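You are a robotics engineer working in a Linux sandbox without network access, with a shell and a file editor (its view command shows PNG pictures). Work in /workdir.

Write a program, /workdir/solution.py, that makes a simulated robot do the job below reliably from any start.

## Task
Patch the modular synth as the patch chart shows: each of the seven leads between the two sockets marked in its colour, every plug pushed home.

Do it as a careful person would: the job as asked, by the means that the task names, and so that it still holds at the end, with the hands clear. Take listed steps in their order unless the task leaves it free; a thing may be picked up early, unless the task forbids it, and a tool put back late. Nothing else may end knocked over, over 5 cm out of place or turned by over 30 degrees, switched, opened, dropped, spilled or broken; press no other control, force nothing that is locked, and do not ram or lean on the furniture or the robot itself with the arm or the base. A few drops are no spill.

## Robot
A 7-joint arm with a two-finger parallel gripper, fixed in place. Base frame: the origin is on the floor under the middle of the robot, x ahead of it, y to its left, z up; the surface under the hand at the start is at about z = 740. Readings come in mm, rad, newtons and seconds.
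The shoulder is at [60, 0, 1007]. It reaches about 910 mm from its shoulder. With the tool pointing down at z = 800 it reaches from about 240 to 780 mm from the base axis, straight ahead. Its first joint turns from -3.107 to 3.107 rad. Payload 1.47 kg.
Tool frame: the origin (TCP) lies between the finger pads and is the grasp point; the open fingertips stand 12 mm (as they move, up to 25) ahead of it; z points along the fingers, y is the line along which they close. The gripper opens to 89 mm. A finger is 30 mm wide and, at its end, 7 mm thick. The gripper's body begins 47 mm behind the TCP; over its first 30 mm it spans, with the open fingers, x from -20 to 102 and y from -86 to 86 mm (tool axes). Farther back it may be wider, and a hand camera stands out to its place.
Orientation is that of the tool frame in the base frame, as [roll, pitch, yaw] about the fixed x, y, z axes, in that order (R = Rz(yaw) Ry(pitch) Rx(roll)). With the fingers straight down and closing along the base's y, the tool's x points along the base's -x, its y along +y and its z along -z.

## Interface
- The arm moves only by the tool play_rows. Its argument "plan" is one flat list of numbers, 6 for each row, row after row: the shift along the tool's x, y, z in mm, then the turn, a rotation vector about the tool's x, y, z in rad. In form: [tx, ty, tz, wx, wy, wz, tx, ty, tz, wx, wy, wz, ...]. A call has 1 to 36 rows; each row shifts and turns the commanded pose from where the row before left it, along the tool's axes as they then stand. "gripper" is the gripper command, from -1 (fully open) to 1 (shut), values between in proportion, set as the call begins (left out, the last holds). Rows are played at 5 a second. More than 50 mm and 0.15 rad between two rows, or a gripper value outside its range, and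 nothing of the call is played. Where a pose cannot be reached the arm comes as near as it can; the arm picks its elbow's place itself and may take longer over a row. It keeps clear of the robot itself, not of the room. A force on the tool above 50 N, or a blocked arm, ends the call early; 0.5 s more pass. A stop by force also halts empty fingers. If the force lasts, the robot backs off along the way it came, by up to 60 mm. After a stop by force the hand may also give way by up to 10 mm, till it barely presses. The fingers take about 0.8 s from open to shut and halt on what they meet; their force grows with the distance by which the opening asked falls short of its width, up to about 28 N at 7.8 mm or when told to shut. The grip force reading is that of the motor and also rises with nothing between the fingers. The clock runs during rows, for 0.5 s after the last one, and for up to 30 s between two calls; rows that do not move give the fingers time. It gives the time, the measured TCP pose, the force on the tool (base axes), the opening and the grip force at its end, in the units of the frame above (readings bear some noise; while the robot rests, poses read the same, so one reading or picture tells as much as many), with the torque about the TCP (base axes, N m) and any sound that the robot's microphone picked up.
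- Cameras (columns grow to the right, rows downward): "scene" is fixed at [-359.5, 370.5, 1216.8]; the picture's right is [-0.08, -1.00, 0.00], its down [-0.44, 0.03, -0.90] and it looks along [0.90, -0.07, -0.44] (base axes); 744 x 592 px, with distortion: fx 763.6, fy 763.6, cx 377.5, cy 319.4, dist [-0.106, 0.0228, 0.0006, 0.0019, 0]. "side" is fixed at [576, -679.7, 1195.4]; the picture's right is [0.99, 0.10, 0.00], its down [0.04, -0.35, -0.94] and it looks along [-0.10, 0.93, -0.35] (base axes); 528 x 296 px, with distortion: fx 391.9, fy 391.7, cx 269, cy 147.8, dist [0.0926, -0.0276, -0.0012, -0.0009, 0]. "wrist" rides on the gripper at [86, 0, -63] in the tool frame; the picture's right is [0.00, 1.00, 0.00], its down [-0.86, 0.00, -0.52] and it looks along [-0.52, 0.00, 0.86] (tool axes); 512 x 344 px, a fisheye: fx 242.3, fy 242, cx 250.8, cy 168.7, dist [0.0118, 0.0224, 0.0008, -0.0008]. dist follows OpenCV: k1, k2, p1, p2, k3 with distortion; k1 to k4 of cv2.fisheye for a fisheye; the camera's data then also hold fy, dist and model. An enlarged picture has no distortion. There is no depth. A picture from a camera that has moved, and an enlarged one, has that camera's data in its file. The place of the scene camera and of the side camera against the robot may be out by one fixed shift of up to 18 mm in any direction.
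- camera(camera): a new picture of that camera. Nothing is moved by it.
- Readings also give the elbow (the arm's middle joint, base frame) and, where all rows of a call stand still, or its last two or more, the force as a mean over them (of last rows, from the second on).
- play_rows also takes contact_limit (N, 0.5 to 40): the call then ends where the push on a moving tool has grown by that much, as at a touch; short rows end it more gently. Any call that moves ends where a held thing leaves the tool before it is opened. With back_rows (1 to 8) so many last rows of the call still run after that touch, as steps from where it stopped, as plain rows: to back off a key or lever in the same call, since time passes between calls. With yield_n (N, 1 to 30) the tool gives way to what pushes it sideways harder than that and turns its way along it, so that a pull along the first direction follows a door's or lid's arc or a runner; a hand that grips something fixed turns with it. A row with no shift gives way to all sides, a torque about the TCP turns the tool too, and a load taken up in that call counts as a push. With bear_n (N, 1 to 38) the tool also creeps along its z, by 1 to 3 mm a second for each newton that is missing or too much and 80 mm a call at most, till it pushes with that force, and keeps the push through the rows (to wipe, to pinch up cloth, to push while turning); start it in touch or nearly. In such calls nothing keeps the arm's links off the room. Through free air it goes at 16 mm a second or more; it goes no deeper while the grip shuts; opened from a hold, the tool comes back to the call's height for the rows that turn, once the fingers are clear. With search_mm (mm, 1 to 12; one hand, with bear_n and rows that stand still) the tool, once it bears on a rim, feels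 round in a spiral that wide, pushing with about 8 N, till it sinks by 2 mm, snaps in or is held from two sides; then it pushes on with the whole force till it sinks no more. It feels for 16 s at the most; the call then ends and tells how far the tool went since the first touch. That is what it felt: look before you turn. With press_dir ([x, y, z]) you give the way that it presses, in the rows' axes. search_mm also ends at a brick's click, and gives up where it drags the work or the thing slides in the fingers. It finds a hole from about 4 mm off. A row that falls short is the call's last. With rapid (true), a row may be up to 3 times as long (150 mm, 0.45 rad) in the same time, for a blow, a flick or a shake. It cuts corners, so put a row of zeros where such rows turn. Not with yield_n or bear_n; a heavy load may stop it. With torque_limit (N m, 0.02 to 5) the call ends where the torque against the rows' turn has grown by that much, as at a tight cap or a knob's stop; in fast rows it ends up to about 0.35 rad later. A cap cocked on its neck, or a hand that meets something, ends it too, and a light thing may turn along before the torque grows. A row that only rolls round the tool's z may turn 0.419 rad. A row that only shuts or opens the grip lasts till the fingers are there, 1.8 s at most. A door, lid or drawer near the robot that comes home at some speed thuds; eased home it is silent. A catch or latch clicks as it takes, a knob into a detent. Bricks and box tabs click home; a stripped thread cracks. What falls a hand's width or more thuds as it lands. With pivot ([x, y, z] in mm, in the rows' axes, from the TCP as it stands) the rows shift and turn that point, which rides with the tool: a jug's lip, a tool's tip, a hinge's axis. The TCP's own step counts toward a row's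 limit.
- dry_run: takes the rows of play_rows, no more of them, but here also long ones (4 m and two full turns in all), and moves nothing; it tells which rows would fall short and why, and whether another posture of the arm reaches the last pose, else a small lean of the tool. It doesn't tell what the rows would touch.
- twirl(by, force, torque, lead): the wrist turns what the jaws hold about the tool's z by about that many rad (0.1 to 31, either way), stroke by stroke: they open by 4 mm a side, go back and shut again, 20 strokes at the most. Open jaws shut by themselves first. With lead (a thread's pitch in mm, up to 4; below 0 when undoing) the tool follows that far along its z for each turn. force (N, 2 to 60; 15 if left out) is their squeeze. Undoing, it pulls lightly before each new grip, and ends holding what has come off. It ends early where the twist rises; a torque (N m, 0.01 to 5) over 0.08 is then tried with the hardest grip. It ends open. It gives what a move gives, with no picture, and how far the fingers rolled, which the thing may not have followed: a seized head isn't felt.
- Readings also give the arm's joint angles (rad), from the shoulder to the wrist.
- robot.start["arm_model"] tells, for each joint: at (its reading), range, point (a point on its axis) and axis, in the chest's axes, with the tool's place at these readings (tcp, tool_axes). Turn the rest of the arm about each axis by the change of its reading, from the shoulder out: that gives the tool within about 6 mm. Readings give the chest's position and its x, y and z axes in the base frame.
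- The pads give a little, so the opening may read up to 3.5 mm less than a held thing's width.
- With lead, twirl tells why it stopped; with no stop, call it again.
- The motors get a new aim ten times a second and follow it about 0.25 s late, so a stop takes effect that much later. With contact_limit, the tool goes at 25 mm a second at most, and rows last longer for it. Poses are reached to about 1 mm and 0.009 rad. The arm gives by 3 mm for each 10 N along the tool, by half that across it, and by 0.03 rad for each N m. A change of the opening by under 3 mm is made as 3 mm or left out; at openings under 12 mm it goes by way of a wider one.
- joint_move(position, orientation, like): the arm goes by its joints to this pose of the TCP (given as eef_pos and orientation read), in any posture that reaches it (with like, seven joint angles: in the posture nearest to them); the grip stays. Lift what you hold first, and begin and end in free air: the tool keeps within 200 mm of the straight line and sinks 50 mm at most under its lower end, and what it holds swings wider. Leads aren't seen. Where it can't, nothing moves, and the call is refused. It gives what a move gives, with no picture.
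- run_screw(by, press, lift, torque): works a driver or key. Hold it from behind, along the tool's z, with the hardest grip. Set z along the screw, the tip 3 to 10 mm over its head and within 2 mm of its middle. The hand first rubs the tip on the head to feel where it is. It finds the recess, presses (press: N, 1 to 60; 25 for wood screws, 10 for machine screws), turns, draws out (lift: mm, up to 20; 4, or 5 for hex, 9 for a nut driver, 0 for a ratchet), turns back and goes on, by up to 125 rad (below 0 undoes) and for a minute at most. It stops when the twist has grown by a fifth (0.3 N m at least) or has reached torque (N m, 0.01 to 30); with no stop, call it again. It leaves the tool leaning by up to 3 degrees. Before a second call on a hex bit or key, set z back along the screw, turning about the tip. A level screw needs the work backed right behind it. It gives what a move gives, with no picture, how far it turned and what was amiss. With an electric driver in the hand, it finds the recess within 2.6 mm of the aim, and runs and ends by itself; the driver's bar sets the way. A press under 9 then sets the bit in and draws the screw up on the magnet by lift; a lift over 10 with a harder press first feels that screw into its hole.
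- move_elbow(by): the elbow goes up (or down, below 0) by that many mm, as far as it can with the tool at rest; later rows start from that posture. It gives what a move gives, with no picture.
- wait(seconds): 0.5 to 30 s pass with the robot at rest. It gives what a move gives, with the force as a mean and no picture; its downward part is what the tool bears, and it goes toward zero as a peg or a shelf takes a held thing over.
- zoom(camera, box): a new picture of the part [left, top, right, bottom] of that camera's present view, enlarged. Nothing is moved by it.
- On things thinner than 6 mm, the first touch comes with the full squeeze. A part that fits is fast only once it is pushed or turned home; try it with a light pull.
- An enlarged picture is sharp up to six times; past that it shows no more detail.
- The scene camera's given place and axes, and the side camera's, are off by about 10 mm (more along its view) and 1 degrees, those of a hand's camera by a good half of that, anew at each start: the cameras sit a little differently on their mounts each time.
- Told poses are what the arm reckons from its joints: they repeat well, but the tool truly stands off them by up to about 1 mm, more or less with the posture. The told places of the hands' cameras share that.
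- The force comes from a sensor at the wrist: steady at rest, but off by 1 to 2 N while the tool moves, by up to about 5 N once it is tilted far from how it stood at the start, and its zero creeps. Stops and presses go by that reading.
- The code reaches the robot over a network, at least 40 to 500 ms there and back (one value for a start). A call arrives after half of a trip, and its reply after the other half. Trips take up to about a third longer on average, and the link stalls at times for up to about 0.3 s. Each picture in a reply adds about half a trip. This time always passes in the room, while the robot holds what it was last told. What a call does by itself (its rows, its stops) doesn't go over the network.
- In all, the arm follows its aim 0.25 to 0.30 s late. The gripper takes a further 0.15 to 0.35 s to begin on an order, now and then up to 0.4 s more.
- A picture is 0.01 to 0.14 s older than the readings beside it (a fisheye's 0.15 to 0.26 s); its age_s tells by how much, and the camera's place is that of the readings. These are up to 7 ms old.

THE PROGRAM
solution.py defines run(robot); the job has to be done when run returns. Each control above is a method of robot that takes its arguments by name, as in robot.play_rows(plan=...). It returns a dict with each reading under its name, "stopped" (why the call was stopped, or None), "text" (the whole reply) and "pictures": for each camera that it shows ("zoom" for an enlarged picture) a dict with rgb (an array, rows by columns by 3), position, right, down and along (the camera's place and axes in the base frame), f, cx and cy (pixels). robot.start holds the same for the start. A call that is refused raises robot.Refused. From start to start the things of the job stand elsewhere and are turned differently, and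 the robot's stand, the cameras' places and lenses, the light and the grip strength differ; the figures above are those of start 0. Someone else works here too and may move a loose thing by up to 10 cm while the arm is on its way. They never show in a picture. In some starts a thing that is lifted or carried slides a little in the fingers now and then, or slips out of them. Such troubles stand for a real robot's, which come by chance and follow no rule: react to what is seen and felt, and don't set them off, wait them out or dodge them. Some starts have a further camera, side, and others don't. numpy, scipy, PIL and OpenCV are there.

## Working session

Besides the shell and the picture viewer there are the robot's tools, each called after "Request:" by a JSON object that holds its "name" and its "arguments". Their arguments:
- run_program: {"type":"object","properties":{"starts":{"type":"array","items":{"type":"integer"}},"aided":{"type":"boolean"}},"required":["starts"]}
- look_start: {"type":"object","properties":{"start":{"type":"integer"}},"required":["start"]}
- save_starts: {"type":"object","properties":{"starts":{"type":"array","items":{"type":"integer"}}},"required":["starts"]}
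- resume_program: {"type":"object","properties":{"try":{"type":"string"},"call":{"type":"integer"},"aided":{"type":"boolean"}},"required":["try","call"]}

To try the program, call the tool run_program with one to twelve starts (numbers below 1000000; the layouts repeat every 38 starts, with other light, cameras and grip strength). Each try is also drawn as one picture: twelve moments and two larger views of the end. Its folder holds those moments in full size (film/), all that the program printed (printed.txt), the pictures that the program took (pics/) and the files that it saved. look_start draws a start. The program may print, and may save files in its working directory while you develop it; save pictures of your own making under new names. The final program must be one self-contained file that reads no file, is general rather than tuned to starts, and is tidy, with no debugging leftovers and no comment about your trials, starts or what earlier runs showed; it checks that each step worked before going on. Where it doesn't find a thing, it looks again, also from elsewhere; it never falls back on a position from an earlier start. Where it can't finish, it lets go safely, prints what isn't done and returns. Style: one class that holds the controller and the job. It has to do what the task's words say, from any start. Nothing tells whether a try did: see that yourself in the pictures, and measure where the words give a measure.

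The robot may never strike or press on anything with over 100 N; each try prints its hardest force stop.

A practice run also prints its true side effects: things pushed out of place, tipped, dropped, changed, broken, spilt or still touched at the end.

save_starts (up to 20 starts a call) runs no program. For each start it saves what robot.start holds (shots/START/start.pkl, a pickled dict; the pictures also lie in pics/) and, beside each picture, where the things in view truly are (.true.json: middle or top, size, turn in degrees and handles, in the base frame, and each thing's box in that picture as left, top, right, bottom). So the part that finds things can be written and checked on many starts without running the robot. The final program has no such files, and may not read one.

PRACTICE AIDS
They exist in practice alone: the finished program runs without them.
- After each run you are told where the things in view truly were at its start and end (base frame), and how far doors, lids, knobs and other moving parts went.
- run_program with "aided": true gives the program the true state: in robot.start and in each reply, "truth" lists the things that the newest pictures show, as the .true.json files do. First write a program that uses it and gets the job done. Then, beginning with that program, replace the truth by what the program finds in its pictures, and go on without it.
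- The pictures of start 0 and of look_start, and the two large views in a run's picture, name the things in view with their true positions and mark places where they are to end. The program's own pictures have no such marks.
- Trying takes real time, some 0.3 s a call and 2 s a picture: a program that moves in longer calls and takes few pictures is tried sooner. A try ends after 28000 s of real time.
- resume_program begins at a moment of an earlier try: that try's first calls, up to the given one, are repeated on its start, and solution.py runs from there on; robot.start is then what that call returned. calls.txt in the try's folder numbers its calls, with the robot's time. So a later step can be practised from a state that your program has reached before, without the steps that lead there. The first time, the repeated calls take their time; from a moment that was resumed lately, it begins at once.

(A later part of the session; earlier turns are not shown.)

```bash
cd /workdir; cat src/00_head.py src/10_geom.py src/15_arm.py
```

```text
"""Patch a modular synth as its patch chart shows.

A lying plug is taken by a corner of the finger pads with the hand leaning back over its cord,
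so that it stands upright once the hand has swung a quarter turn.  It is set into its socket,
gripped anew and pushed until it snaps.  Lengths are in mm, angles in rad, forces in N.
"""
from dataclasses import dataclass, replace
from itertools import product

import cv2
import numpy as np
from scipy import ndimage, optimize
from scipy.spatial.transform import Rotation

UP = np.array([0.0, 0.0, 1.0])
TABLE = 740.0

# The synth, in its own frame: u along the rows, v toward the knobs, origin amid the sockets.
PANEL_HEIGHT = 53.0
PITCH = 35.0
ROW_V = (-19.5, 19.5)
LIGHT_COLUMNS = (0, 2, 3, 5, 6, 9)
PANEL_V = (-36.8, 91.7)
CASE_U, CASE_V = 188.0, (-43.0, 98.0)
KNOB_V = 72.5
SOCKETS = [(row, column) for row in range(2) for column in range(10)]

# The chart, in its own frame: amid the sockets of its drawing, x to the right, y up along it.
CHART_SCALE, CHART_HEIGHT, CHART_LEAN = 1.114, 152.5, np.radians(30)
CHART_BOX = ((-216, -178, -12), (216, 134, 3))

# Colours of the leads and of what lies behind them, as shares of the light modules' colour.
COLOURS = {"red": (0.9, 0.24, 0.22), "yellow": (1.1, 0.93, 0.22), "purple": (0.63, 0.35, 0.85),
           "blue": (0.25, 0.42, 0.88), "green": (0.27, 0.69, 0.36), "orange": (1.12, 0.6, 0.22),
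           "white": (1.15, 1.14, 1.12)}
WOOD, CHEEK, BLACK = (0.88, 0.72, 0.5), (0.5, 0.31, 0.19), (0.2, 0.2, 0.21)

# A plug, along its axis from the barrel's front shoulder.
PIN_LENGTH = 14.0
BARREL_LENGTH, BARREL_RADIUS, CHAMFER = 24.0, 5.5, 0.6
PLUG_BACK = 36.0
PROFILE = (BARREL_LENGTH, 26.0, PLUG_BACK), (BARREL_RADIUS, 4.05, 2.8)
DETENT = 8.0

# A lead: how high it is held to hang free, and how far apart the backs of its plugs may be taken.
HANGING, TETHER = 345.0, 215.0

# The hand: the rear corner of the fingertips, and the point of their ends that pushes, in the tool frame.
CORNER, LEDGE = np.array([-15.0, 0.0, 25.5]), np.array([-5.0, 0.0, 25.5])
LINK_RADIUS = 58.0
GAP, NARROW, GRIP_DEPTH = 22.0, 18.0, 4.7

# Beyond this far to the synth's side, things up to this height may stand; behind it is the wall.
WORK_U, WORK_V, UNKNOWN_HEIGHT = 400.0, 330.0, 170.0


# ---------------------------------------------------------------- geometry

def unit(v):
    v = np.asarray(v, float)
    return v / np.maximum(np.linalg.norm(v, axis=-1, keepdims=True), 1e-12)


def turn(vector):
    """Rotation matrix of a rotation vector."""
    return cv2.Rodrigues(np.asarray(vector, float))[0]


def turn_between(a, b):
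    """Rotation vector, in base axes, that takes orientation a to b."""
    return Rotation.from_matrix(b @ a.T).as_rotvec()


def axes(z, x):
    """Orientation with this z axis and its x axis nearest to x."""
    z = unit(z)
    x = unit(x - z * np.dot(x, z))
    return np.column_stack([x, np.cross(z, x), z])


def heading(angle):
    return np.array([np.cos(angle), np.sin(angle), 0.0])


def bearing_of(direction):
    return np.arctan2(direction[1], direction[0])


def wrapped(angle):
    return (angle + np.pi) % (2 * np.pi) - np.pi


def softened(errors):
    """Errors, in spreads, with the large ones made to count less."""
    return errors / (1 + (errors / 2) ** 2) ** 0.35


def stance(R):
    """An orientation of the hand as its swing from pointing down (x, y) and its camera's heading."""
    side = np.cross(-UP, R[:, 2])
    swing = unit(side) * np.arctan2(np.linalg.norm(side), -R[2, 2])
    return np.array([swing[0], swing[1], bearing_of(turn(-swing) @ R[:, 0])])


def from_stance(values):
    return turn([values[0], values[1], 0.0]) @ axes(-UP, heading(values[2]))


def leaning(camera, lean):
    """Orientation with the camera at this heading and the fingers leaning that far toward it."""
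    ahead = heading(camera)
    return axes(ahead * np.sin(lean) - UP * np.cos(lean), ahead)


@dataclass
class Frame:
    """A place and orientation in the base frame."""
    p: np.ndarray
    R: np.ndarray

    def out(self, local):
        return self.p + np.asarray(local, float) @ self.R.T

    def into(self, points):
        return (np.asarray(points, float) - self.p) @ self.R

    def shifted(self, by):
        return Frame(self.p + by, self.R)


def upright(x, y, z, yaw):
    return Frame(np.array([x, y, z], float), axes(UP, heading(yaw)))


def socket_place(socket):
    row, column = socket
    return np.array([(column - 4.5) * PITCH, ROW_V[row], 0.0])


@dataclass
class View:
    """A picture with its camera (axes: right, down, along) and its likeness to each lead's colour."""
    rgb: np.ndarray
    frame: Frame
    focal: np.ndarray
    centre: np.ndarray
    dist: np.ndarray = None
    fisheye: bool = False
    likes: dict = None

    @classmethod
    def of(cls, picture):
        R = axes(picture["along"], np.asarray(picture["right"], float))
        return cls(np.asarray(picture["rgb"]), Frame(np.array(picture["position"], float), R),
                   np.array([picture["f"], picture.get("fy", picture["f"])]),
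                   np.array([picture["cx"], picture["cy"]]), picture.get("dist"),
                   picture.get("model") == "fisheye")

    def project(self, points):
        """Pixels of points; those behind the camera land far outside the picture."""
        q = self.frame.into(points)
        ahead = q[..., 2:] > 1.0
        xy = q[..., :2] / np.where(ahead, q[..., 2:], 1.0)
        if self.dist is not None:
            k = self.dist
            r = np.maximum(np.linalg.norm(xy, axis=-1, keepdims=True), 1e-9)
            if self.fisheye:
                t = np.arctan(r)
                xy = xy * t * (1 + k[0] * t ** 2 + k[1] * t ** 4 + k[2] * t ** 6 + k[3] * t ** 8) / r
            else:
                xy = xy * (1 + k[0] * r ** 2 + k[1] * r ** 4)
                ahead = ahead & (r < 1.2)
        return np.where(ahead, xy * self.focal + self.centre, -1e4)

    def rays(self, pixels):
        """Directions of the pixels of an enlarged picture."""
        xy = (np.asarray(pixels, float) - self.centre) / self.focal
        return unit(np.concatenate([xy, np.ones_like(xy[..., :1])], -1)) @ self.frame.R.T

    def holds(self, pixels, margin=0):
        height, width = self.rgb.shape[:2]
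        return ((pixels >= margin) & (pixels <= np.array([width, height]) - 1 - margin)).all(-1)

    def sample(self, points, image=None):
        """The picture's (or this image's) values at a 2-D array of points, and which are in view."""
        pixels = self.project(points).astype(np.float32)
        image = self.rgb.astype(np.float32) if image is None else image
        values = cv2.remap(image, pixels[..., 0], pixels[..., 1], cv2.INTER_LINEAR,
                           borderMode=cv2.BORDER_REPLICATE)
        return values, self.holds(pixels)


def plane_grid(frame, us, vs):
    u, v = np.meshgrid(us, vs)
    return frame.out(np.stack([u, v, np.zeros_like(u)], -1))


# ---------------------------------------------------------------- the arm's kinematics

@dataclass
class Chain:
    """The joints of the arm; its methods take a stack of postures."""
    at: np.ndarray
    limits: np.ndarray
    points: np.ndarray
    spins: np.ndarray
    tool: Frame

    @classmethod
    def of(cls, start):
        model, chest = start["arm_model"], np.array(start["chest position"])
        x, _, z = np.array(model["tool_axes"])
        return cls(np.array(model["at"]), np.array(model["range"]), np.array(model["point"]) + chest,
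                   unit(model["axis"]), Frame(np.array(model["tcp"]) + chest, axes(z, x)))

    def forward(self, q):
        """Place and orientation of the tool, and a point and the axis of each joint."""
        R, shift = np.tile(np.eye(3), (len(q), 1, 1)), np.zeros((len(q), 3))
        points, spins = [], []
        for point, spin, angle in zip(self.points, self.spins, (q - self.at).T):
            points.append(R @ point + shift)
            spins.append(R @ spin)
            R = R @ Rotation.from_rotvec(angle[:, None] * spin).as_matrix()
            shift = points[-1] - R @ point
        return R @ self.tool.p + shift, R @ self.tool.R, np.stack(points, 1), np.stack(spins, 1)

    def strain(self, q):
        """How awkward postures are, near a joint's end or with the elbow swung out; slope and bend of it."""
        margin = np.array([0.6, 0.4, 0.4, 0.4, 0.6, 0.4, 0.6])
        near = q - np.clip(q, self.limits[:, 0] + margin, self.limits[:, 1] - margin)
        over = q - np.clip(q, self.limits[:, 0] + 0.12, self.limits[:, 1] - 0.12)
        weight = np.array([0, 0.1, 0.15, 0, 0.1, 0, 0])
        return ((4 * near ** 2 + 200 * over ** 2 + weight * q ** 2).sum(1),
                4 * near + 200 * over + weight * q, 4 * (near != 0) + 200 * (over != 0) + weight)

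    def solve(self, p, R, q, steps=40):
        """Easy postures near q that put the tool at these poses, and whether they do."""
        for step in range(steps + 1):
            at, facing, points, spins = self.forward(q)
            error = np.hstack([(p - at) / 300,
                               Rotation.from_matrix(R @ facing.transpose(0, 2, 1)).as_rotvec()])
            if step == steps:
                return q, np.linalg.norm(error, axis=1) < 0.004
            J = np.concatenate([np.cross(spins, at[:, None] - points) / 300, spins], 2)
            _, slope, bend = self.strain(q)
            damping = bend + (0.6 if step < steps - 2 else 6.0)
            dq = np.linalg.solve(2e4 * J @ J.transpose(0, 2, 1) + damping[:, None] * np.eye(7),
                                 2e4 * J @ error[..., None] - slope[..., None])[..., 0]
            q = q + dq / np.maximum(1, np.abs(dq).max(1, keepdims=True) / 0.4)

    def postures(self, poses, like=None, pull=0.0):
        """The easiest posture for each pose, drawn toward a given one, and its cost (infinite if out of reach)."""
        p, R = np.array([pose.p for pose in poses]), np.array([pose.R for pose in poses])
        bearing = np.arctan2(p[:, 1], p[:, 0] - self.points[0, 0])
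        roll = wrapped(bearing - np.array([stance(r)[2] for r in R]))
        seeds = [] if like is None else [np.tile(like, (len(p), 1))]
        for last in (roll, roll - 2 * np.pi * np.sign(roll)):
            seeds.append(np.tile([0.0, 0.3, 0.0, 2.0, 0.0, 1.0, 0.0], (len(p), 1)))
            seeds[-1][:, 0], seeds[-1][:, 6] = bearing, np.clip(last, -2.8, 2.8)
        q, reached = self.solve(np.vstack([p] * len(seeds)), np.vstack([R] * len(seeds)), np.vstack(seeds))
        cost = self.strain(q)[0] + (0 if like is None else pull * np.linalg.norm(q - like, axis=1))
        cost = np.where(reached, cost, np.inf).reshape(len(seeds), -1)
        return q.reshape(len(seeds), -1, 7)[cost.argmin(0), np.arange(len(p))], cost.min(0)

    def sweep(self, first, last, height, bowed):
        """Postures from one to another; the tool goes straight or round the base, this high over its lower end."""
        ends = self.forward(np.array([first, last]))[0]
        tops = np.maximum(ends[:, 2], ends[:, 2].min() + height)
        knots = np.cumsum([0, tops[0] - ends[0, 2], np.linalg.norm(ends[1] - ends[0]) + 150 * np.abs(last - first).max(),
                           tops[1] - ends[1, 2]]) + np.arange(4)

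        def between(*values):
            return np.interp(np.linspace(0, knots[-1], 49), knots, values)

        p = np.column_stack([between(*np.repeat(ends[:, 0], 2)), between(*np.repeat(ends[:, 1], 2)),
                             between(ends[0, 2], *tops, ends[1, 2])])
        if bowed:
            p[:, :2] = unit(p[:, :2]) * between(*np.repeat(np.hypot(ends[:, 0], ends[:, 1]), 2))[:, None]
        q = first + np.outer(between(0, 0, 1, 1), last - first)
        for _ in range(10):
            at, _, points, spins = self.forward(q)
            J = np.cross(spins, at[:, None] - points)
            dq = (J @ np.linalg.solve(J.transpose(0, 2, 1) @ J + 3000 * np.eye(3), (p - at)[..., None]))[..., 0]
            q = np.clip(q + dq / np.maximum(1, np.abs(dq).max(1, keepdims=True) / 0.3), *(self.limits + [0.08, -0.08]).T)
        return np.vstack([first, q[1:-1], last])
```

```bash
cd /workdir; cat src/40_room.py src/45_grips.py src/60_job.py
```

```text
# ---------------------------------------------------------------- keeping clear of the room

def box_points(low, high, step):
    """Points all over the faces of a box."""
    ticks = [np.linspace(a, b, int(np.ceil((b - a) / step)) + 1) for a, b in zip(low, high)]
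    points = np.stack(np.meshgrid(*ticks), -1).reshape(-1, 3)
    return points[((points == low) | (points == high)).any(1)]


def box_distance(points, low, high):
    out = np.maximum(np.subtract(low, points), np.subtract(points, high))
    return np.linalg.norm(np.maximum(out, 0), axis=-1) + np.minimum(out.max(-1), 0)


def hand_outline(opening):
    """Points on the hand, in the tool frame, and the room that each should have."""
    half = opening / 2
    fingers = np.vstack([box_points((-15, half, -10), (15, half + 8, CORNER[2]), 10),
                         box_points((-11, half, -25), (11, half + 16, 12), 16)])
    body = np.vstack([box_points(low, high, 22) for low, high in (
        ((-14, -max(54, half + 42), -75), (14, max(54, half + 42), -30)),
        ((-22, -53, -70), (22, 53, -42)), ((-32, -53, -110), (32, 53, -70)),
        ((-39, -50, -180), (39, 50, -110)), ((-58, -22, -122), (-30, 22, -72)),
        ((72, -14, -92), (107, 14, -44)), ((40, -8, -122), (72, 8, -90)))])
    points = np.vstack([fingers, fingers * [1, -1, 1], body])
    return points, np.where(np.arange(len(points)) < 2 * len(fingers), 0.0, 4.0)


def link_spheres(joint_points, tool_places):
    """Centres of spheres of LINK_RADIUS that cover forearm and wrist."""
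    elbow, wrist, flange = joint_points[:, 3], joint_points[:, 5], joint_points[:, 6]
    back = unit(flange - tool_places)
    return np.stack([elbow + (wrist - elbow) * share for share in (0.3, 0.55, 0.8, 1.0)]
                    + [flange + back * 50, flange + back * 95], 1)


@dataclass
class Room:
    """What stands in the way: table, synth, chart, standing plugs and the unknown to the sides."""
    synth: Frame
    chart: Frame
    column: np.ndarray
    plugs: tuple = ()

    def distance(self, points, near=None):
        """How far points are from all but the table; around `near` nothing unknown stands."""
        local = self.synth.into(points)
        gap = np.minimum(box_distance(local, (-CASE_U, CASE_V[0], -99), (CASE_U, CASE_V[1], 2)),
                         box_distance(local, (-170, KNOB_V - 12, 0), (170, KNOB_V + 12, 20)))
        gap = np.minimum(gap, box_distance(self.chart.into(points), *CHART_BOX))
        gap = np.minimum(gap, np.maximum(np.linalg.norm(points[..., :2] - self.column[:2], axis=-1) - 85,
                                         points[..., 2] - self.column[2] - 80))
        for socket in self.plugs:
            off = local - socket_place(socket)
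            radial = np.linalg.norm(off[..., :2], axis=-1) - BARREL_RADIUS
            gap = np.minimum(gap, np.maximum(radial, off[..., 2] - PLUG_BACK - 4))
        aside = np.maximum(WORK_U - np.abs(local[..., 0]), points[..., 2] - TABLE - UNKNOWN_HEIGHT)
        if near is not None:
            aside = np.maximum(aside, 115 - np.linalg.norm((points - near)[..., :2], axis=-1))
        return np.minimum(np.minimum(gap, aside), WORK_V - local[..., 1])

    def clearance(self, poses, opening, spheres=None, near=None):
        """The room to spare at each pose, for the hand and, if given, for the links' spheres."""
        outline, room = hand_outline(opening)
        points = np.array([pose.out(outline) for pose in poses])
        gap = (np.minimum(self.distance(points, near), points[..., 2] - TABLE + 4) - room).min(1)
        if spheres is not None:
            links = np.minimum(self.distance(spheres, near), spheres[..., 2] - TABLE)
            gap = np.minimum(gap, links.min(1) - LINK_RADIUS)
        return gap

    def hides(self, eye, point):
        line = point + np.linspace(0.06, 1, 40)[:, None] * (eye - point)
        return self.distance(line, point).min() < 0


def glide(start, goal):
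    """Poses, a row apart, straight from start to goal."""
    twist = turn_between(start.R, goal.R)
    count = int(max(np.linalg.norm(goal.p - start.p) / 45, np.linalg.norm(twist) / 0.135)) + 1
    return [Frame(start.p + (goal.p - start.p) * share, turn(twist * share) @ start.R)
            for share in np.arange(1, count + 1) / count]


def rows_along(start, poses):
    rows = []
    for pose in poses:
        rows.append(np.r_[start.into(pose.p), turn_between(start.R, pose.R) @ start.R])
        start = pose
    return rows


class Litter:
    """A map of where each lead was last seen to lie on the table."""
    CELL, LOW, HIGH = 4.0, np.array([-200.0, -800.0]), np.array([900.0, 800.0])

    def __init__(self):
        columns, rows = ((self.HIGH - self.LOW) / self.CELL).astype(int)
        self.maps = {colour: np.zeros((rows, columns), bool) for colour in COLOURS}

    def note(self, view, grey):
        grid = plane_grid(upright(0, 0, TABLE + 3, 0), *(np.arange(low, high, self.CELL)
                                                         for low, high in zip(self.LOW, self.HIGH)))
        rgb, valid = view.sample(grid)
        valid &= rgb.sum(-1) > 0.33 * grey.sum()
        for colour, like in view.likes.items():
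            self.maps[colour][valid] = view.sample(grid, cv2.dilate(like, np.ones((3, 3))))[0][valid] > 0.6

    def at(self, points, but):
        """Whether any lead but one lies at these points."""
        others = np.any([seen for colour, seen in self.maps.items() if colour != but], 0)
        cells = np.round((points[..., :2] - self.LOW) / self.CELL).astype(int)
        return others[np.clip(cells[..., 1], 0, len(others) - 1), np.clip(cells[..., 0], 0, others.shape[1] - 1)]


# ---------------------------------------------------------------- grips

def lowest_corner(pose):
    """The height of the lowest corner of the fingertips, opened for a plug."""
    return pose.out([[x, y * (GAP / 2 + 7), CORNER[2]] for x in (-15, 15) for y in (-1, 1)])[:, 2].min()


@dataclass(frozen=True)
class Grip:
    """How the hand holds a barrel: at an angle to it, the camera on the pin's side (1) or the cord's."""
    angle: float
    side: int
    along: float
    roll: float = 0.0

    def down(self, plug):
        return turn(plug.a * self.roll) @ unit(plug.a * plug.a[2] - UP)

    def on(self, plug):
        """The hand's pose: the fingertips' lowest corner so far along the plug, past its axis or on the table."""
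        eased = Plug(plug.p, unit(plug.a * [1, 1, 0.5])) if plug.on_table else plug
        down, c, s = self.down(eased), np.cos(self.angle), np.sin(self.angle)
        R = axes(eased.a * c + down * s, self.side * (eased.a * s - down * c))
        corner = CORNER * [self.side * (1 if c >= 0 else -1), 1, 1]
        pose = Frame(plug.behind(self.along) + GRIP_DEPTH * down - R @ corner, R)
        if plug.on_table:
            return pose.shifted(UP * (TABLE + BARREL_RADIUS - GRIP_DEPTH - lowest_corner(pose)))
        return pose

    def before(self, plug):
        """The pose from which the hand takes a last look and closes in."""
        pose = self.on(plug)
        return pose.shifted(-45 * pose.R[:, 2] - 10 * self.down(plug))


PLUGGING = Grip(np.radians(30), 1, 17.5)


def fetching_grips(plug):
    """Grips by which a plug can be moved about, each with what speaks against it."""
    grips = []
    for angle in np.radians([45, 60, 75, 89, 105, 120, 135]):
        slope = np.tan(angle)
        middle = BARREL_LENGTH / 2 + np.clip(GRIP_DEPTH * (slope - 1 / slope) / 2, -15, 15)
        for roll in np.radians([0, -8, 8] if plug.on_table else [0, -15, 15, -35, 35, -60, 60, -90, 90]):
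            for shift in (0, 7):
                cost = 0.8 * np.cos(angle) ** 2 + abs(roll) * (5 if plug.on_table else 0.4) + 0.04 * shift
                grips += [(cost, Grip(angle, side, middle + shift, roll)) for side in (1, -1)]
    return grips


def underfoot(views, pose):
    """How much of any lead lies where the fingers of this pose come down."""
    x, y = np.meshgrid(np.linspace(-15, 15, 11), [-19, -15, -11.5, -8.5, 8.5, 11.5, 15, 19])
    ends = pose.out(np.stack([x, y, np.full_like(x, CORNER[2])], -1)).reshape(-1, 3)
    lowest = ends[:, 2].min()
    backs = ends[ends[:, 2] < lowest + 1] - np.array([3, 6, 9, 12])[:, None, None] * pose.R[:, 2]
    points = np.vstack([ends, *backs])
    points = points[points[:, 2] < lowest + 6] * [1, 1, 0] + UP * (lowest + 3)
    seen = [np.max([view.sample(points[None], like)[0] for like in view.likes.values()], 0) for view in views]
    return np.sqrt(6 * np.min(seen, 0).mean())


def plugging_order(patch):
    """(colour, socket) pairs, lead by lead, a back socket where possible before the one in front of it."""
    order, left = [], dict(patch)
    while left:
        waiting = {socket for pair in left.values() for socket in pair}
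        colour = min(left, key=lambda name: (
            sum((1, column) in waiting - set(left[name]) for row, column in left[name] if row == 0),
            -sum(row for row, _ in left[name]), min(column for _, column in left[name])))
        order += [(colour, socket) for socket in sorted(left.pop(colour), key=lambda s: (-s[0], s[1]))]
    return order


# ---------------------------------------------------------------- the controller and the job

class Failed(Exception):
    """A step did not work."""


class Patcher:
    def __init__(self, robot):
        self.robot = robot
        self.chain = Chain.of(robot.start)
        self.bias = np.zeros(3)
        self.held = None
        self.grip = None
        self.note(robot.start)
        self.wrist = View.of(robot.start["pictures"]["wrist"])
        self.eye = Frame(self.tool.into(self.wrist.frame.p), self.tool.R.T @ self.wrist.frame.R)
        self.mount = np.zeros(6)
        self.room = None
        self.sightings = []
        self.grey = None
        self.patch = {}
        self.hints = {colour: [] for colour in COLOURS}
        self.litter = Litter()
        self.waiting = {}
        self.handy = None
        self.random = np.random.default_rng(0)
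        self.doubt = 0.0

    # ------------------------------------------------------------ moving

    def note(self, reply):
        self.reply = reply
        self.tool = Frame(reply["eef_pos"] + self.bias,
                          Rotation.from_euler("xyz", reply["orientation"]).as_matrix())
        self.joints = np.array(reply["joint angles"], float)
        self.force = np.array(reply["wrist_force"], float)
        self.opening = reply["gripper_width"]
        if self.held and self.opening < 2:
            raise Failed("the plug slipped out of the fingers")

    def play(self, rows, opening=None, **options):
        """Play rows; returns why they were stopped, if they were."""
        if opening is not None and abs(opening - self.opening) > 1.5:
            options["gripper"] = float(np.clip(1 - opening / 44.5, -1, 1))
        for first in range(0, len(rows), 36):
            self.note(self.robot.play_rows(plan=np.ravel(rows[first:first + 36]).tolist(), **options))
            if self.reply["stopped"]:
                return self.reply["stopped"]
        return None

    def follow(self, poses, still=0, **options):
        return self.play(rows_along(self.tool, poses) + [np.zeros(6)] * still, **options)

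    def spare(self, postures, opening, near=None):
        """The room to spare for hand and links in each of these postures."""
        places, facings, points, _ = self.chain.forward(postures)
        return self.room.clearance([Frame(*pose) for pose in zip(places, facings)], opening,
                                   link_spheres(points, places), near)

    def stops_along(self, track, opening, near, stray):
        """Few postures of a track between which the joints can go straight, or None if it isn't clear."""
        places = self.chain.forward(track)[0]
        ends = self.spare(track[[0, -1]], opening, near)
        stops = [0]
        while stops[-1] < len(track) - 1:
            for k in range(len(track) - 1, stops[-1], -3):
                line = np.linspace(track[stops[-1]], track[k], k - stops[-1] + 1)
                at = self.chain.forward(line)[0]
                off = np.linalg.norm(at[:, None] - places, axis=-1)
                if off.min(1).max() > stray or at[:, 2].min() < at[[0, -1], 2].min() - 25:
                    continue
                if (self.spare(line, opening, near) >= np.minimum((ends + 0.12 * off[:, [0, -1]]).min(1) - 3, 18)).all():
                    stops.append(k)
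                    break
            else:
                return None
        return track[stops[1:]]

    def travel(self, goal, opening=None, near=None, tethered=False):
        """Go by the joints through free air to an easy posture at a pose."""
        width = max(self.opening, opening or 0)
        last, cost = self.chain.postures([goal], self.joints, 0.4 if tethered else 0.08)
        for height, bowed in product((0, 50, 100) if tethered else (0, 70, 150, 260), (False, True)):
            if not np.isfinite(cost[0]):
                break
            track = self.chain.sweep(self.joints, last[0], height, bowed)
            stops = self.stops_along(track, width, near, 25 if self.held else 80)
            if stops is None:
                continue
            poses = [Frame(*pose) for pose in zip(*self.chain.forward(stops)[:2])][:-1] + [goal]
            try:
                for pose, posture in zip(poses, stops):
                    self.note(self.robot.joint_move(position=(pose.p - self.bias).tolist(), like=posture.tolist(),
                                                    orientation=Rotation.from_matrix(pose.R).as_euler("xyz").tolist()))
                    if self.reply["stopped"]:
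                        raise Failed(self.reply["stopped"])
            except self.robot.Refused:
                continue
            if opening is not None and abs(opening - self.opening) > 1.5:
                self.play([np.zeros(6)] * 4, opening)
            return
        raise Failed("there is no clear way")

    # ------------------------------------------------------------ looking

    def eye_pose(self, target, distance, R, slant=0.3):
        """The pose with this orientation whose camera sees the target, past the fingertips."""
        return Frame(target - R @ (self.eye.p + distance * np.array([-np.sin(slant), 0, np.cos(slant)])), R)

    def picture(self, target, radius):
        """An enlarged picture of what lies around a target; the tool's reading is tied to the camera's."""
        told = Frame(self.tool.out(self.eye.p), self.tool.R @ self.eye.R)
        camera = mounted(replace(self.wrist, frame=told), self.mount)
        size = np.array(camera.rgb.shape[1::-1])
        middle = np.clip(camera.project(target), 20, size - 20)
        half = max(22.0, camera.focal[0] * np.arctan2(radius, np.linalg.norm(target - camera.frame.p)))
        reach = np.minimum([half, 0.7 * half], np.minimum(middle, size - middle))
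        box = np.round(np.r_[middle - reach, middle + reach]).astype(int).tolist()
        view = View.of(self.robot.zoom(camera="wrist", box=box)["pictures"]["zoom"])
        R = view.frame.R @ self.eye.R.T
        self.tool = Frame(view.frame.p - R @ self.eye.p, R)
        self.bias = self.tool.p - self.reply["eef_pos"]
        view = mounted(view, self.mount)
        if self.grey is not None:
            view.likes = likenesses(view, self.grey)
        return view

    def view_from(self, pose, target, radius, opening=None):
        self.travel(pose, opening, near=target)
        self.play([np.zeros(6)])
        return self.picture(target, radius)

    def look_at(self, target, distance, radius, unlike=(), opening=None):
        """Look down on a place from an easy pose that is unlike those of some earlier views."""
        outward = np.cross(-UP, unit(target * [1, 1, 0]))[:2]
        poses = [self.eye_pose(target, distance, from_stance(np.r_[outward * lean, camera]))
                 for camera in stance(self.tool.R)[2] + np.radians(np.arange(0, 360, 30))
                 for lean in (-0.2, 0.0, 0.25, 0.5)]
        postures, cost = self.chain.postures(poses)
        cost[self.spare(postures, max(self.opening, opening or 0), target) < 20] = np.inf
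        for k, pose in enumerate(poses):
            eye = pose.out(self.eye.p)
            sight = unit(eye - target)
            cost[k] += (0.15 * np.abs(postures[k] - self.joints).max() + 2 * (1 - sight[2])
                        + 3 * self.room.hides(eye, target + UP * 8)
                        + sum(3 * max(0, 1 - np.linalg.norm(sight - unit(view.frame.p - target)) / 0.45)
                              for view in unlike))
        for k in np.argsort(cost)[:4]:
            if np.isfinite(cost[k]):
                try:
                    view = self.view_from(poses[k], target, radius, opening)
                except Failed:
                    continue
                self.litter.note(view, self.grey)
                return view
        raise Failed("no pose to look from")

    # ------------------------------------------------------------ learning the scene

    def front_pose(self, target, distance, side, lean, slant):
        """A pose that sees the target from in front of the synth, turned so far to the side."""
        camera = bearing_of(-self.room.synth.R[:, 1]) + np.radians(side)
        return self.eye_pose(target, distance, leaning(camera, np.radians(lean)), slant)

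    def sight_synth(self, view, reach):
        """Add the sockets in a view to the sightings, and fit synth and camera to all of these."""
        found = find_sockets(view, self.room.synth, reach)
        if len(found) < 6:
            return False
        sightings = self.sightings + [(unmounted(view, self.mount), found)]
        synth, mount, misfit = fit_synth(sightings, self.room.synth)
        if misfit > 0.12:
            return False
        self.sightings, self.room.synth, self.mount = sightings, synth, mount
        return True

    def find_synth(self):
        """Find the synth in the pictures at hand, then by looking around, and fit it coarsely."""
        pictures = self.robot.start["pictures"]
        views = [View.of(pictures[name]) for name in ("scene", "wrist")]
        for bearing in (None, 0.0, 0.8, -0.8):
            if bearing is not None:
                self.travel(Frame(450 * heading(bearing) + UP * (TABLE + 380), leaning(bearing + 1.5, 0)))
                views = [View.of(self.robot.camera(camera=name)["pictures"][name]) for name in ("scene", "wrist")]
            for guess in synth_candidates(views, 2):
                self.room = Room(guess, chart_frame(guess, 0, 215, 0), self.chain.points[0])
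                try:
                    view = self.view_from(self.front_pose(guess.p, 340, 60, -5, 0.3), guess.p, 240)
                except Failed:
                    continue
                self.room.synth = synth_near(view, guess, 60)[0]
                self.sightings = []
                if self.sight_synth(view, 12):
                    self.grey = light_grey(view, self.room.synth)
                    return
        raise Failed("the synth was not found")

    def read_patch(self):
        """Find the chart and read which two sockets each colour joins."""
        self.room.chart = chart_frame(self.room.synth, 0, 215, 0)
        for side, distance in ((15, 420), (0, 400), (-20, 380), (25, 380)):
            target = self.room.chart.p
            try:
                view = self.view_from(self.front_pose(target, distance, side, -42, 0.42), target, 310)
            except Failed:
                continue
            chart, fit = find_chart(view, self.room.synth)
            if fit > 0.55:
                self.room.chart = chart
                marked = read_chart(view, chart)
                if fit > 0.75 and len(marked) == len(COLOURS) and all(len(pair) == 2 for pair in marked.values()):
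                    return marked
        raise Failed("the chart could not be read")

    def calibrate(self):
        """Look at the sockets from poses like those of the work, to learn how the camera sits."""
        for u, distance, side, lean in ((-90, 170, -10, -30), (0, 190, 0, -35), (90, 170, 20, -30),
                                        (40, 230, 90, 25), (-40, 230, -90, 25)):
            target = self.room.synth.out([u, 0, 0])
            try:
                view = self.view_from(self.front_pose(target, distance, side, lean, 0.42), target, 0.62 * distance)
            except Failed:
                continue
            self.sight_synth(view, 25 if len(self.sightings) < 3 else 8)
        if len(self.sightings) < 4:
            raise Failed("the sockets could not be measured")
```

```bash
cd /workdir; cat src/62_find.py src/64_take.py src/66_plug.py
```

```text
    # ------------------------------------------------------------ finding loose plugs

    def anchor(self, colour):
        """The back of the lead's plug that is in a socket already or was laid down to wait, or None."""
        for socket in self.patch[colour]:
            if socket in self.room.plugs:
                return self.room.synth.out(socket_place(socket) + UP * PLUG_BACK)
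        return self.waiting[colour].back if colour in self.waiting else None

    def is_loose(self, colour, plug):
        """Whether a loose plug of this lead could be there."""
        u, v, _ = self.room.synth.into(plug.middle)
        anchor = self.anchor(colour)
        if anchor is not None and not 45 < np.linalg.norm(plug.middle - anchor) < 380:
            return False
        return abs(u) < 480 and abs(v) < 330 and self.room.distance(plug.middle[None], plug.middle)[0] > -2

    def survey(self, places=((-290, -10), (0, -150), (290, -10)), distance=400):
        """Look over the table and note where each lead's plugs seem to be."""
        seen = {colour: [] for colour in COLOURS}
        for u, v in places:
            try:
                view = self.look_at(self.room.synth.out([u, v, -PANEL_HEIGHT]), distance, 0.72 * distance, opening=GAP)
            except Failed:
                continue
            for colour in COLOURS:
                for level in (TABLE, TABLE + PANEL_HEIGHT):
                    for score, plug in guess_plugs([view], colour, [level + BARREL_RADIUS], [0.0], 6):
                        hidden = self.room.hides(view.frame.p, plug.middle)
                        on_top = self.room.distance(plug.middle[None] - UP * 20, plug.middle)[0] < 10
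                        if score > 0.4 and self.is_loose(colour, plug) and not hidden and (level == TABLE or on_top):
                            seen[colour].append((score - 0.2 * (level > TABLE), plug.middle))
        for colour, spots in seen.items():
            self.hints[colour] = []
            for _, place in sorted(spots, key=lambda spot: -spot[0]):
                if all(np.linalg.norm(place - other) > 70 for other in self.hints[colour]):
                    self.hints[colour].append(place)

    def plugs_near(self, colour, target):
        """The lead's loose plugs around a place, each with the two views that show it."""
        views = [self.look_at(target, 290, 150, opening=GAP)]
        for _ in range(2):
            views.append(self.look_at(target, 270, 140, views, GAP))
            found = []
            for pair in ([views[-1], earlier] for earlier in views[:-1]):
                for score, plug in guess_plugs(pair, colour, TABLE + np.arange(5.5, 90, 7),
                                               np.radians([-75, -50, -25, 0, 25]), 6):
                    if score > 0.45 and self.is_loose(colour, plug):
                        plug, share = fit_plug(pair, colour, plug)
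                        if plug.bottom < TABLE + 3:
                            plug, share = fit_plug(pair, colour, plug, resting_on(TABLE, 0.4, plug, 0.1), (1.5, 0.9))
                        if share > 0.6 and score + share > 1.35:
                            found.append((plug, pair))
            if found:
                return found
        return []

    def locate(self, colour):
        """Look for the lead's loose plugs where they were last, then all over the table."""
        for places in (None, ((0, -120), (-290, -10), (290, -10)), ((-170, 30), (170, 30), (-250, -170), (250, -170))):
            if places:
                self.survey(places)
            for target in self.hints[colour][:3]:
                try:
                    found = self.plugs_near(colour, target)
                except Failed:
                    continue
                if found:
                    self.hints[colour] = [found[0][0].middle]
                    return found
        raise Failed(f"no loose {colour} plug was found")

    # ------------------------------------------------------------ taking a plug

    def awkwardness(self, poses, opening, near=None):
        """The strain of the easiest posture at each pose; infinite where there is no room."""
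        cost = np.full(len(poses), np.inf)
        free = np.flatnonzero(self.room.clearance(poses, opening, near=near) > 1)
        if len(free):
            postures, strain = self.chain.postures([poses[k] for k in free])
            cost[free] = np.where(self.spare(postures, opening, near) > 1, strain, np.inf)
        return cost

    def best_grips(self, found, ready):
        """(plug, grip) pairs, best first; once the lead lies ready, the grip for plugging is preferred."""
        options = []
        for plug, views in found:
            grips = fetching_grips(plug) + [(-1.6, PLUGGING)] * (ready and plug.on_table and plug.a[2] < 0.13)
            poses = [grip.on(plug) for _, grip in grips]
            strains = np.maximum(self.awkwardness(poses, GAP, plug.middle),
                                 self.awkwardness([grip.before(plug) for _, grip in grips], GAP, plug.middle))
            for (cost, grip), pose, strain in zip(grips, poses, strains):
                if strain < (1.5 if grip is PLUGGING else 3):
                    cost += strain + 2 * underfoot(views, pose) + 0.3 * (not plug.on_table)
                    options.append((cost + self.doubt * self.random.random(), plug, grip))
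        return [(plug, grip) for _, plug, grip in sorted(options, key=lambda option: option[0])]

    def nudge(self, goal, tolerance):
        """Correct the tool's pose until it is within a tolerance of a goal close by."""
        for _ in range(3):
            self.follow(glide(self.tool, goal), 2)
            if self.reply["stopped"]:
                raise Failed(self.reply["stopped"])
            if np.linalg.norm(self.tool.out(CORNER) - goal.out(CORNER)) < tolerance:
                return

    def feel(self, way, length, limit=3.0, step=1.0):
        """Go straight on in small steps; returns whether something was touched."""
        count = int(np.ceil(length / step))
        return bool(self.play([np.r_[way @ self.tool.R * length / count, 0, 0, 0]] * count, contact_limit=limit))

    def shift(self, by, **options):
        return self.follow(glide(self.tool, self.tool.shifted(by)), **options)

    def grasp(self, colour, plug, grip):
        """Take a last look at a plug, feel for what it lies on, and close the fingers on it."""
        view = self.view_from(grip.before(plug), plug.middle, 42, GAP)
        seen, share = fit_plug([view], colour, plug, near_to(plug, view.frame.p, 1.0, 0.04), (5.0, 2.5, 1.2))
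        if share < 0.45 or np.linalg.norm(seen.middle - plug.middle) > 7:
            raise Failed(f"the {colour} plug is not where it was")
        plug = seen if seen.on_table == plug.on_table else Plug(seen.p * [1, 1, 0] + plug.p * UP, plug.a)
        pose, down = grip.on(plug), -UP if plug.on_table else grip.down(plug)
        self.nudge(pose.shifted(-16 * down), 1.5)
        self.shift(pose.p - 6 * down - self.tool.p)
        touched = self.feel(down, 9 if plug.on_table else 6, step=1.2)
        short = (pose.p - self.tool.p) @ down
        if short > (1.8 if grip is PLUGGING else 3.2):
            self.follow(glide(self.tool, grip.before(plug)))
            raise Failed(f"the fingers met something beside the {colour} plug")
        if touched:
            self.shift(-0.7 * down, still=2 * (grip is PLUGGING))
        plug = plug.into(pose)
        if grip is PLUGGING:
            guess = plug.out_of(self.tool)
            level = lowest_corner(self.tool) + GRIP_DEPTH - BARREL_RADIUS
            seen, share = fit_plug([self.picture(guess.middle, 30)], colour, guess,
                                   resting_on(level, 0.4, guess, 0.06), (3.5, 1.5, 0.7, 0.5))
            if share > 0.6:
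                plug = seen.into(self.tool)
        self.play([np.zeros(6)] * 2, opening=0)
        self.held, self.grip = Plug(plug.p * [1, 0, 1], unit(plug.a * [1, 0, 1])), grip
        if not 8.5 < self.opening < 12:
            self.release()
            raise Failed(f"the fingers did not close on the {colour} plug's barrel")

    def release(self):
        """Open the fingers and draw them back."""
        self.play([np.zeros(6)] * 3, opening=GAP)
        self.held = None
        self.follow(glide(self.tool, self.tool.shifted(UP * 16))
                    + glide(self.tool.shifted(UP * 16), self.tool.shifted(UP * 40 - 30 * self.tool.R[:, 2])))

    def holding_at(self, place, R):
        return Frame(place - R @ self.held.middle, R)

    def handy_spots(self, colour):
        """Ways for a plug to lie before the synth, by direction, u, v and turn, and how hard each is to take."""
        synth, turns = self.room.synth, np.radians([-15, 0, 15, 30, 45, 60])
        sign, u, v, angle = np.meshgrid([1, -1], np.arange(-300, 301, 30), [-100, -120, -145, -170], turns, indexing="ij")
        p = synth.out(np.stack([u, v, 0 * angle + BARREL_RADIUS - PANEL_HEIGHT], -1))
        a = np.stack([sign * np.cos(angle), np.sin(angle), 0 * angle], -1) @ synth.R.T
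        if self.handy is None:
            poses = [PLUGGING.on(Plug(*spot)) for spot in zip(p.reshape(-1, 3), a.reshape(-1, 3))]
            strain = np.minimum(self.awkwardness(poses, GAP), 4).reshape(u.shape)
            self.handy = ndimage.convolve1d(strain, [0.25, 0.5, 0.25], mode="constant", cval=4.0)
        along, across = (ticks.reshape(-1, 1, 1, 1, 1, 1) for ticks in np.mgrid[-40:81:5, -35:36:5])
        weights = np.exp(-((along - 15) / 45) ** 2 - (across / 25) ** 2)[..., 0]
        litter = (self.litter.at(p - along * a + across * np.cross(UP, a), colour) * weights).sum(0) / weights.sum()
        return Plug(p, a), self.handy + 25 * litter + self.doubt * self.random.random(u.shape[:2])[..., None, None]

    def spot_for(self, colour, socket):
        """Where to lay the held plug: clear of other leads, near its socket and within its cord's reach."""
        spots, costs = self.handy_spots(colour)
        place, anchor = self.room.synth.out(socket_place(socket)), self.anchor(colour)
        backs = spots.p - PLUG_BACK * spots.a
        if anchor is None:
            trailing = np.full(costs.shape[:2], np.inf)
            ends = np.minimum(costs[:, :, :2, 3:5], 3).mean((2, 3))
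            trailing[0, 9:], trailing[1, :-9] = ends[1, :-9], ends[0, 9:]
            local = self.room.synth.into(backs)
            costs = (costs + 0.6 * trailing[..., None, None] + ((local[..., 1] + 135) / 45) ** 2
                     + np.maximum(0, np.linalg.norm((backs - place)[..., :2], axis=-1) - 140) / 50)
        else:
            cord = backs - anchor
            length = np.linalg.norm(cord, axis=-1)
            costs = (costs + np.linalg.norm(spots.p - place, axis=-1) / 600 + np.maximum(0, 110 - length) / 30
                     + np.maximum(0, length - TETHER + 35) / 15 + np.maximum(0, 20 - (cord * spots.a).sum(-1)) / 80)
        order = np.argsort(costs, axis=None)[:30]
        best = [Plug(spots.p.reshape(-1, 3)[k], spots.a.reshape(-1, 3)[k]) for k in order]
        return best[np.argmin(costs.ravel()[order] + self.awkwardness([self.laying(spot) for spot in best], GAP))]

    def laying(self, spot):
        return replace(self.grip, roll=0.0).on(spot)

    def hoist(self):
        """Lift the whole lead by the held plug, and take it around the synth to its front."""
        synth, R = self.room.synth, leaning(stance(self.tool.R)[2], 0)
        above = self.tool.out(self.held.middle) * [1, 1, 0]
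        above = above * np.clip(np.linalg.norm(above), 270, 620) / np.linalg.norm(above) + UP * (TABLE + HANGING)
        self.travel(self.holding_at(above, R), near=self.tool.p)
        u, v, w = synth.into(above)
        if v > -90 and abs(u) > 150:
            self.travel(self.holding_at(synth.out([np.sign(u) * max(abs(u), 250), -130, w]), R))

    def lay_down(self, colour, socket):
        """Lay the held plug on a handy spot; a free lead is laid out behind it along the synth's front."""
        synth, free = self.room.synth, self.anchor(colour) is None
        spot = self.spot_for(colour, socket)
        pose = self.laying(spot)
        self.follow(glide(self.tool, self.grip.before(self.held.out_of(self.tool))))
        if free:
            self.hoist()
            u, way = synth.into(spot.p)[0], np.sign(spot.a @ synth.R[:, 0])
            R = self.laying(Plug(spot.p, way * synth.R[:, 0])).R
            for back, v, height in ((280, -135, HANGING), (260, -135, HANGING - 120), (130, -150, 110)):
                self.travel(self.holding_at(synth.out([u - way * back, v, height - PANEL_HEIGHT]), R),
                            tethered=height < HANGING)
        else:
            self.shift(UP * max(0, TABLE + 125 - self.tool.p[2]))
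            self.travel(pose.shifted(UP * 90), tethered=True)
        self.travel(pose.shifted(UP * 25), tethered=True)
        self.follow(glide(self.tool, pose.shifted(UP * 5)))
        self.feel(-UP, 4.5, step=1.5)
        self.hints[colour] = [spot.middle]
        if free:
            self.waiting[colour] = spot
            self.hints[colour] = [synth.out([u - way * 275, -105, BARREL_RADIUS - PANEL_HEIGHT])]
        self.release()

    def take(self, colour, socket):
        """Get a plug of this lead into the grip for plugging, first laying the lead handy."""
        for _ in range(5):
            options = self.best_grips(self.locate(colour), self.anchor(colour) is not None)
            if not options:
                raise Failed(f"the {colour} plug cannot be reached")
            self.grasp(colour, *options[0])
            if self.grip is PLUGGING:
                return self.check_held(colour)
            self.lay_down(colour, socket)
            self.doubt += 0.4
        raise Failed(f"the {colour} plug does not stay where it is laid")

    def check_held(self, colour):
        """See where the front of the held plug is now; the pads hide the rest."""
        guess = self.held.out_of(self.tool)
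        view = self.picture(guess.p, 20)
        plug, share = fit_plug([view], colour, guess, near_to(guess, view.frame.p, 0.12, 0.006),
                               (3.5, 1.2, 0.6), whole=False)
        if share > 0.65:
            self.held = plug.into(self.tool)

    # ------------------------------------------------------------ plugging in

    def presenting(self, tip, camera):
        """The pose in which the held plug stands upright with its tip at a place."""
        R = leaning(camera, -PLUGGING.angle)
        R = turn(np.cross(R @ self.held.a, -UP)) @ R
        return Frame(tip - R @ self.held.tip, R)

    def pushing(self, shoulder):
        """The pose, as the hand stands, with the fingertips' ends just behind the barrel of a standing plug."""
        return Frame(shoulder + UP * (BARREL_LENGTH + 4) - self.tool.R @ LEDGE, self.tool.R)

    def camera_for(self, socket):
        """The camera's heading that leaves most room, and is easiest, for plugging into a socket."""
        place = self.room.synth.out(socket_place(socket))
        sides = np.radians([0, -12, 12, -25, 25, -40, 40, -55, 55])
        cameras = bearing_of(-self.room.synth.R[:, 1]) + sides
        poses = [self.presenting(place - UP * (DETENT - 4), camera) for camera in cameras]
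        room = self.room.clearance(poses, 18)
        cost = self.chain.postures(poses)[1] + 0.6 * np.abs(sides) + np.maximum(0, 3 - room)
        return cameras[cost.argmin()]

    def bring(self, colour, socket, camera):
        """Take the held plug to above a socket; a lead's second plug draws the loop behind the sockets."""
        synth, anchor = self.room.synth, self.anchor(colour)
        self.shift(UP * 60 + 25 * unit(anchor - self.tool.p))
        u, v, _ = socket_place(socket)
        way = [(u, -110, 48)]
        if colour not in self.waiting:
            middle = (synth.into(anchor)[0] + u) / 2
            way = [(middle, -110, 70), (middle, 0, 130), (middle, 60, 110), (middle, 60, 70)]
        for place in way + [(u, v, 48)]:
            self.travel(self.presenting(synth.out(place), camera), tethered=True)
        self.play([np.zeros(6)])

    def socket_in(self, view, socket, reach):
        """Where a socket is, by the bare sockets that a close view shows around it."""
        synth = self.room.synth
        near = [other for other in SOCKETS if abs(other[1] - socket[1]) <= 2 and other not in self.room.plugs]
        found = find_sockets(view, synth, reach, near)
        if not found:
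            raise Failed("no socket is seen")
        places, pixels = synth.out([socket_place(other) for other in found]), np.array(list(found.values()))
        scale = view.frame.into(places)[:, 2:] / view.focal

        def misfits(shift):
            return np.r_[softened(((view.project(places + shift) - pixels) * scale).ravel() / 0.07),
                         shift / [reach, reach, 1.0]]

        shift = optimize.least_squares(misfits, np.zeros(3)).x
        return synth.out(socket_place(socket)) + shift, found

    def aim(self, colour, socket, reach):
        """Look at the held plug and the socket under it; returns where the socket is."""
        place, found = self.socket_in(self.picture(self.room.synth.out(socket_place(socket)), 62), socket, reach)
        self.check_held(colour)
        return place

    def depth_in(self, place):
        return place[2] - self.tool.out(self.held.tip)[2]

    def set_in(self, colour, socket, camera):
        """Set the held plug into a socket down to the detent, pecking where the hole is likeliest."""
        place = self.aim(colour, socket, 15)
        self.nudge(self.presenting(place + UP * 9, camera), 2.0)
        place = self.aim(colour, socket, 5)
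        along, across = np.meshgrid(np.arange(-6, 6.1, 0.25), np.arange(-3, 3.1, 0.25))
        holes = place + along[..., None] * heading(camera) + across[..., None] * heading(camera + np.pi / 2)
        belief = (1 + (along / 2.0) ** 2 + (across / 0.8) ** 2) ** -2
        for _ in range(12):
            best = np.unravel_index(cv2.GaussianBlur(belief, (0, 0), 2.5).argmax(), belief.shape)
            self.nudge(self.presenting(holes[best] + UP * 2.5, camera), 0.5)
            self.feel(-UP, 6.5)
            if self.depth_in(place) > 0.8:
                self.feel(-UP, DETENT + 6 - self.depth_in(place), 12)
            if self.depth_in(place) > 5:
                return place
            missed = np.linalg.norm((holes - self.tool.out(self.held.tip))[..., :2], axis=-1)
            belief *= 1 - 0.9 * np.exp(-missed ** 4)
            self.shift(UP * (self.depth_in(place) + 3.5))
        raise Failed(f"the {colour} plug did not find its socket")

    def push_home(self, place, depth):
        """Take a standing plug behind its barrel and push until it is down; returns whether it is."""
        self.held = None
        self.play([np.zeros(6)] * 3, opening=NARROW)
        self.nudge(self.pushing(place + UP * (PIN_LENGTH - depth)), 0.6)
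        self.play([np.zeros(6)] * 2, opening=0)
        rock = np.r_[unit(self.tool.R[:, 0] * [1, 1, 0]) @ self.tool.R, 0, 0, 0]
        for force, rocks in ((14, 0), (22, 0), (30, 0), (38, 0), (38, 1)):
            rows = np.outer([1, 1, -1, -1, -1, -1, 1, 1] if rocks else [0] * 6, 1.3 * rock)
            self.play(rows, bear_n=force, yield_n=6, press_dir=(-UP @ self.tool.R).tolist())
            home = self.tool.out(LEDGE)[2] < place[2] + BARREL_LENGTH + 3
            if home:
                break
        home = home and 5 < self.opening < 8.5
        self.shift(UP * 0.3 * max(0, self.force[2]))
        self.play([np.zeros(6)] * 3, opening=NARROW)
        self.shift(70 * unit(UP - self.tool.R[:, 2]))
        return home

    def plug_in(self, colour, socket):
        self.take(colour, socket)
        camera = self.camera_for(socket)
        self.bring(colour, socket, camera)
        place = self.set_in(colour, socket, camera)
        home = self.push_home(place, np.clip(self.depth_in(place), DETENT, PIN_LENGTH))
        self.doubt = 0.0
        self.room.plugs += (socket,)
        if colour in self.waiting:
            self.hints[colour] = [self.waiting.pop(colour).middle]
        return home

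    def prepare(self):
        self.find_synth()
        self.patch = self.read_patch()
        self.calibrate()
        self.survey()
```

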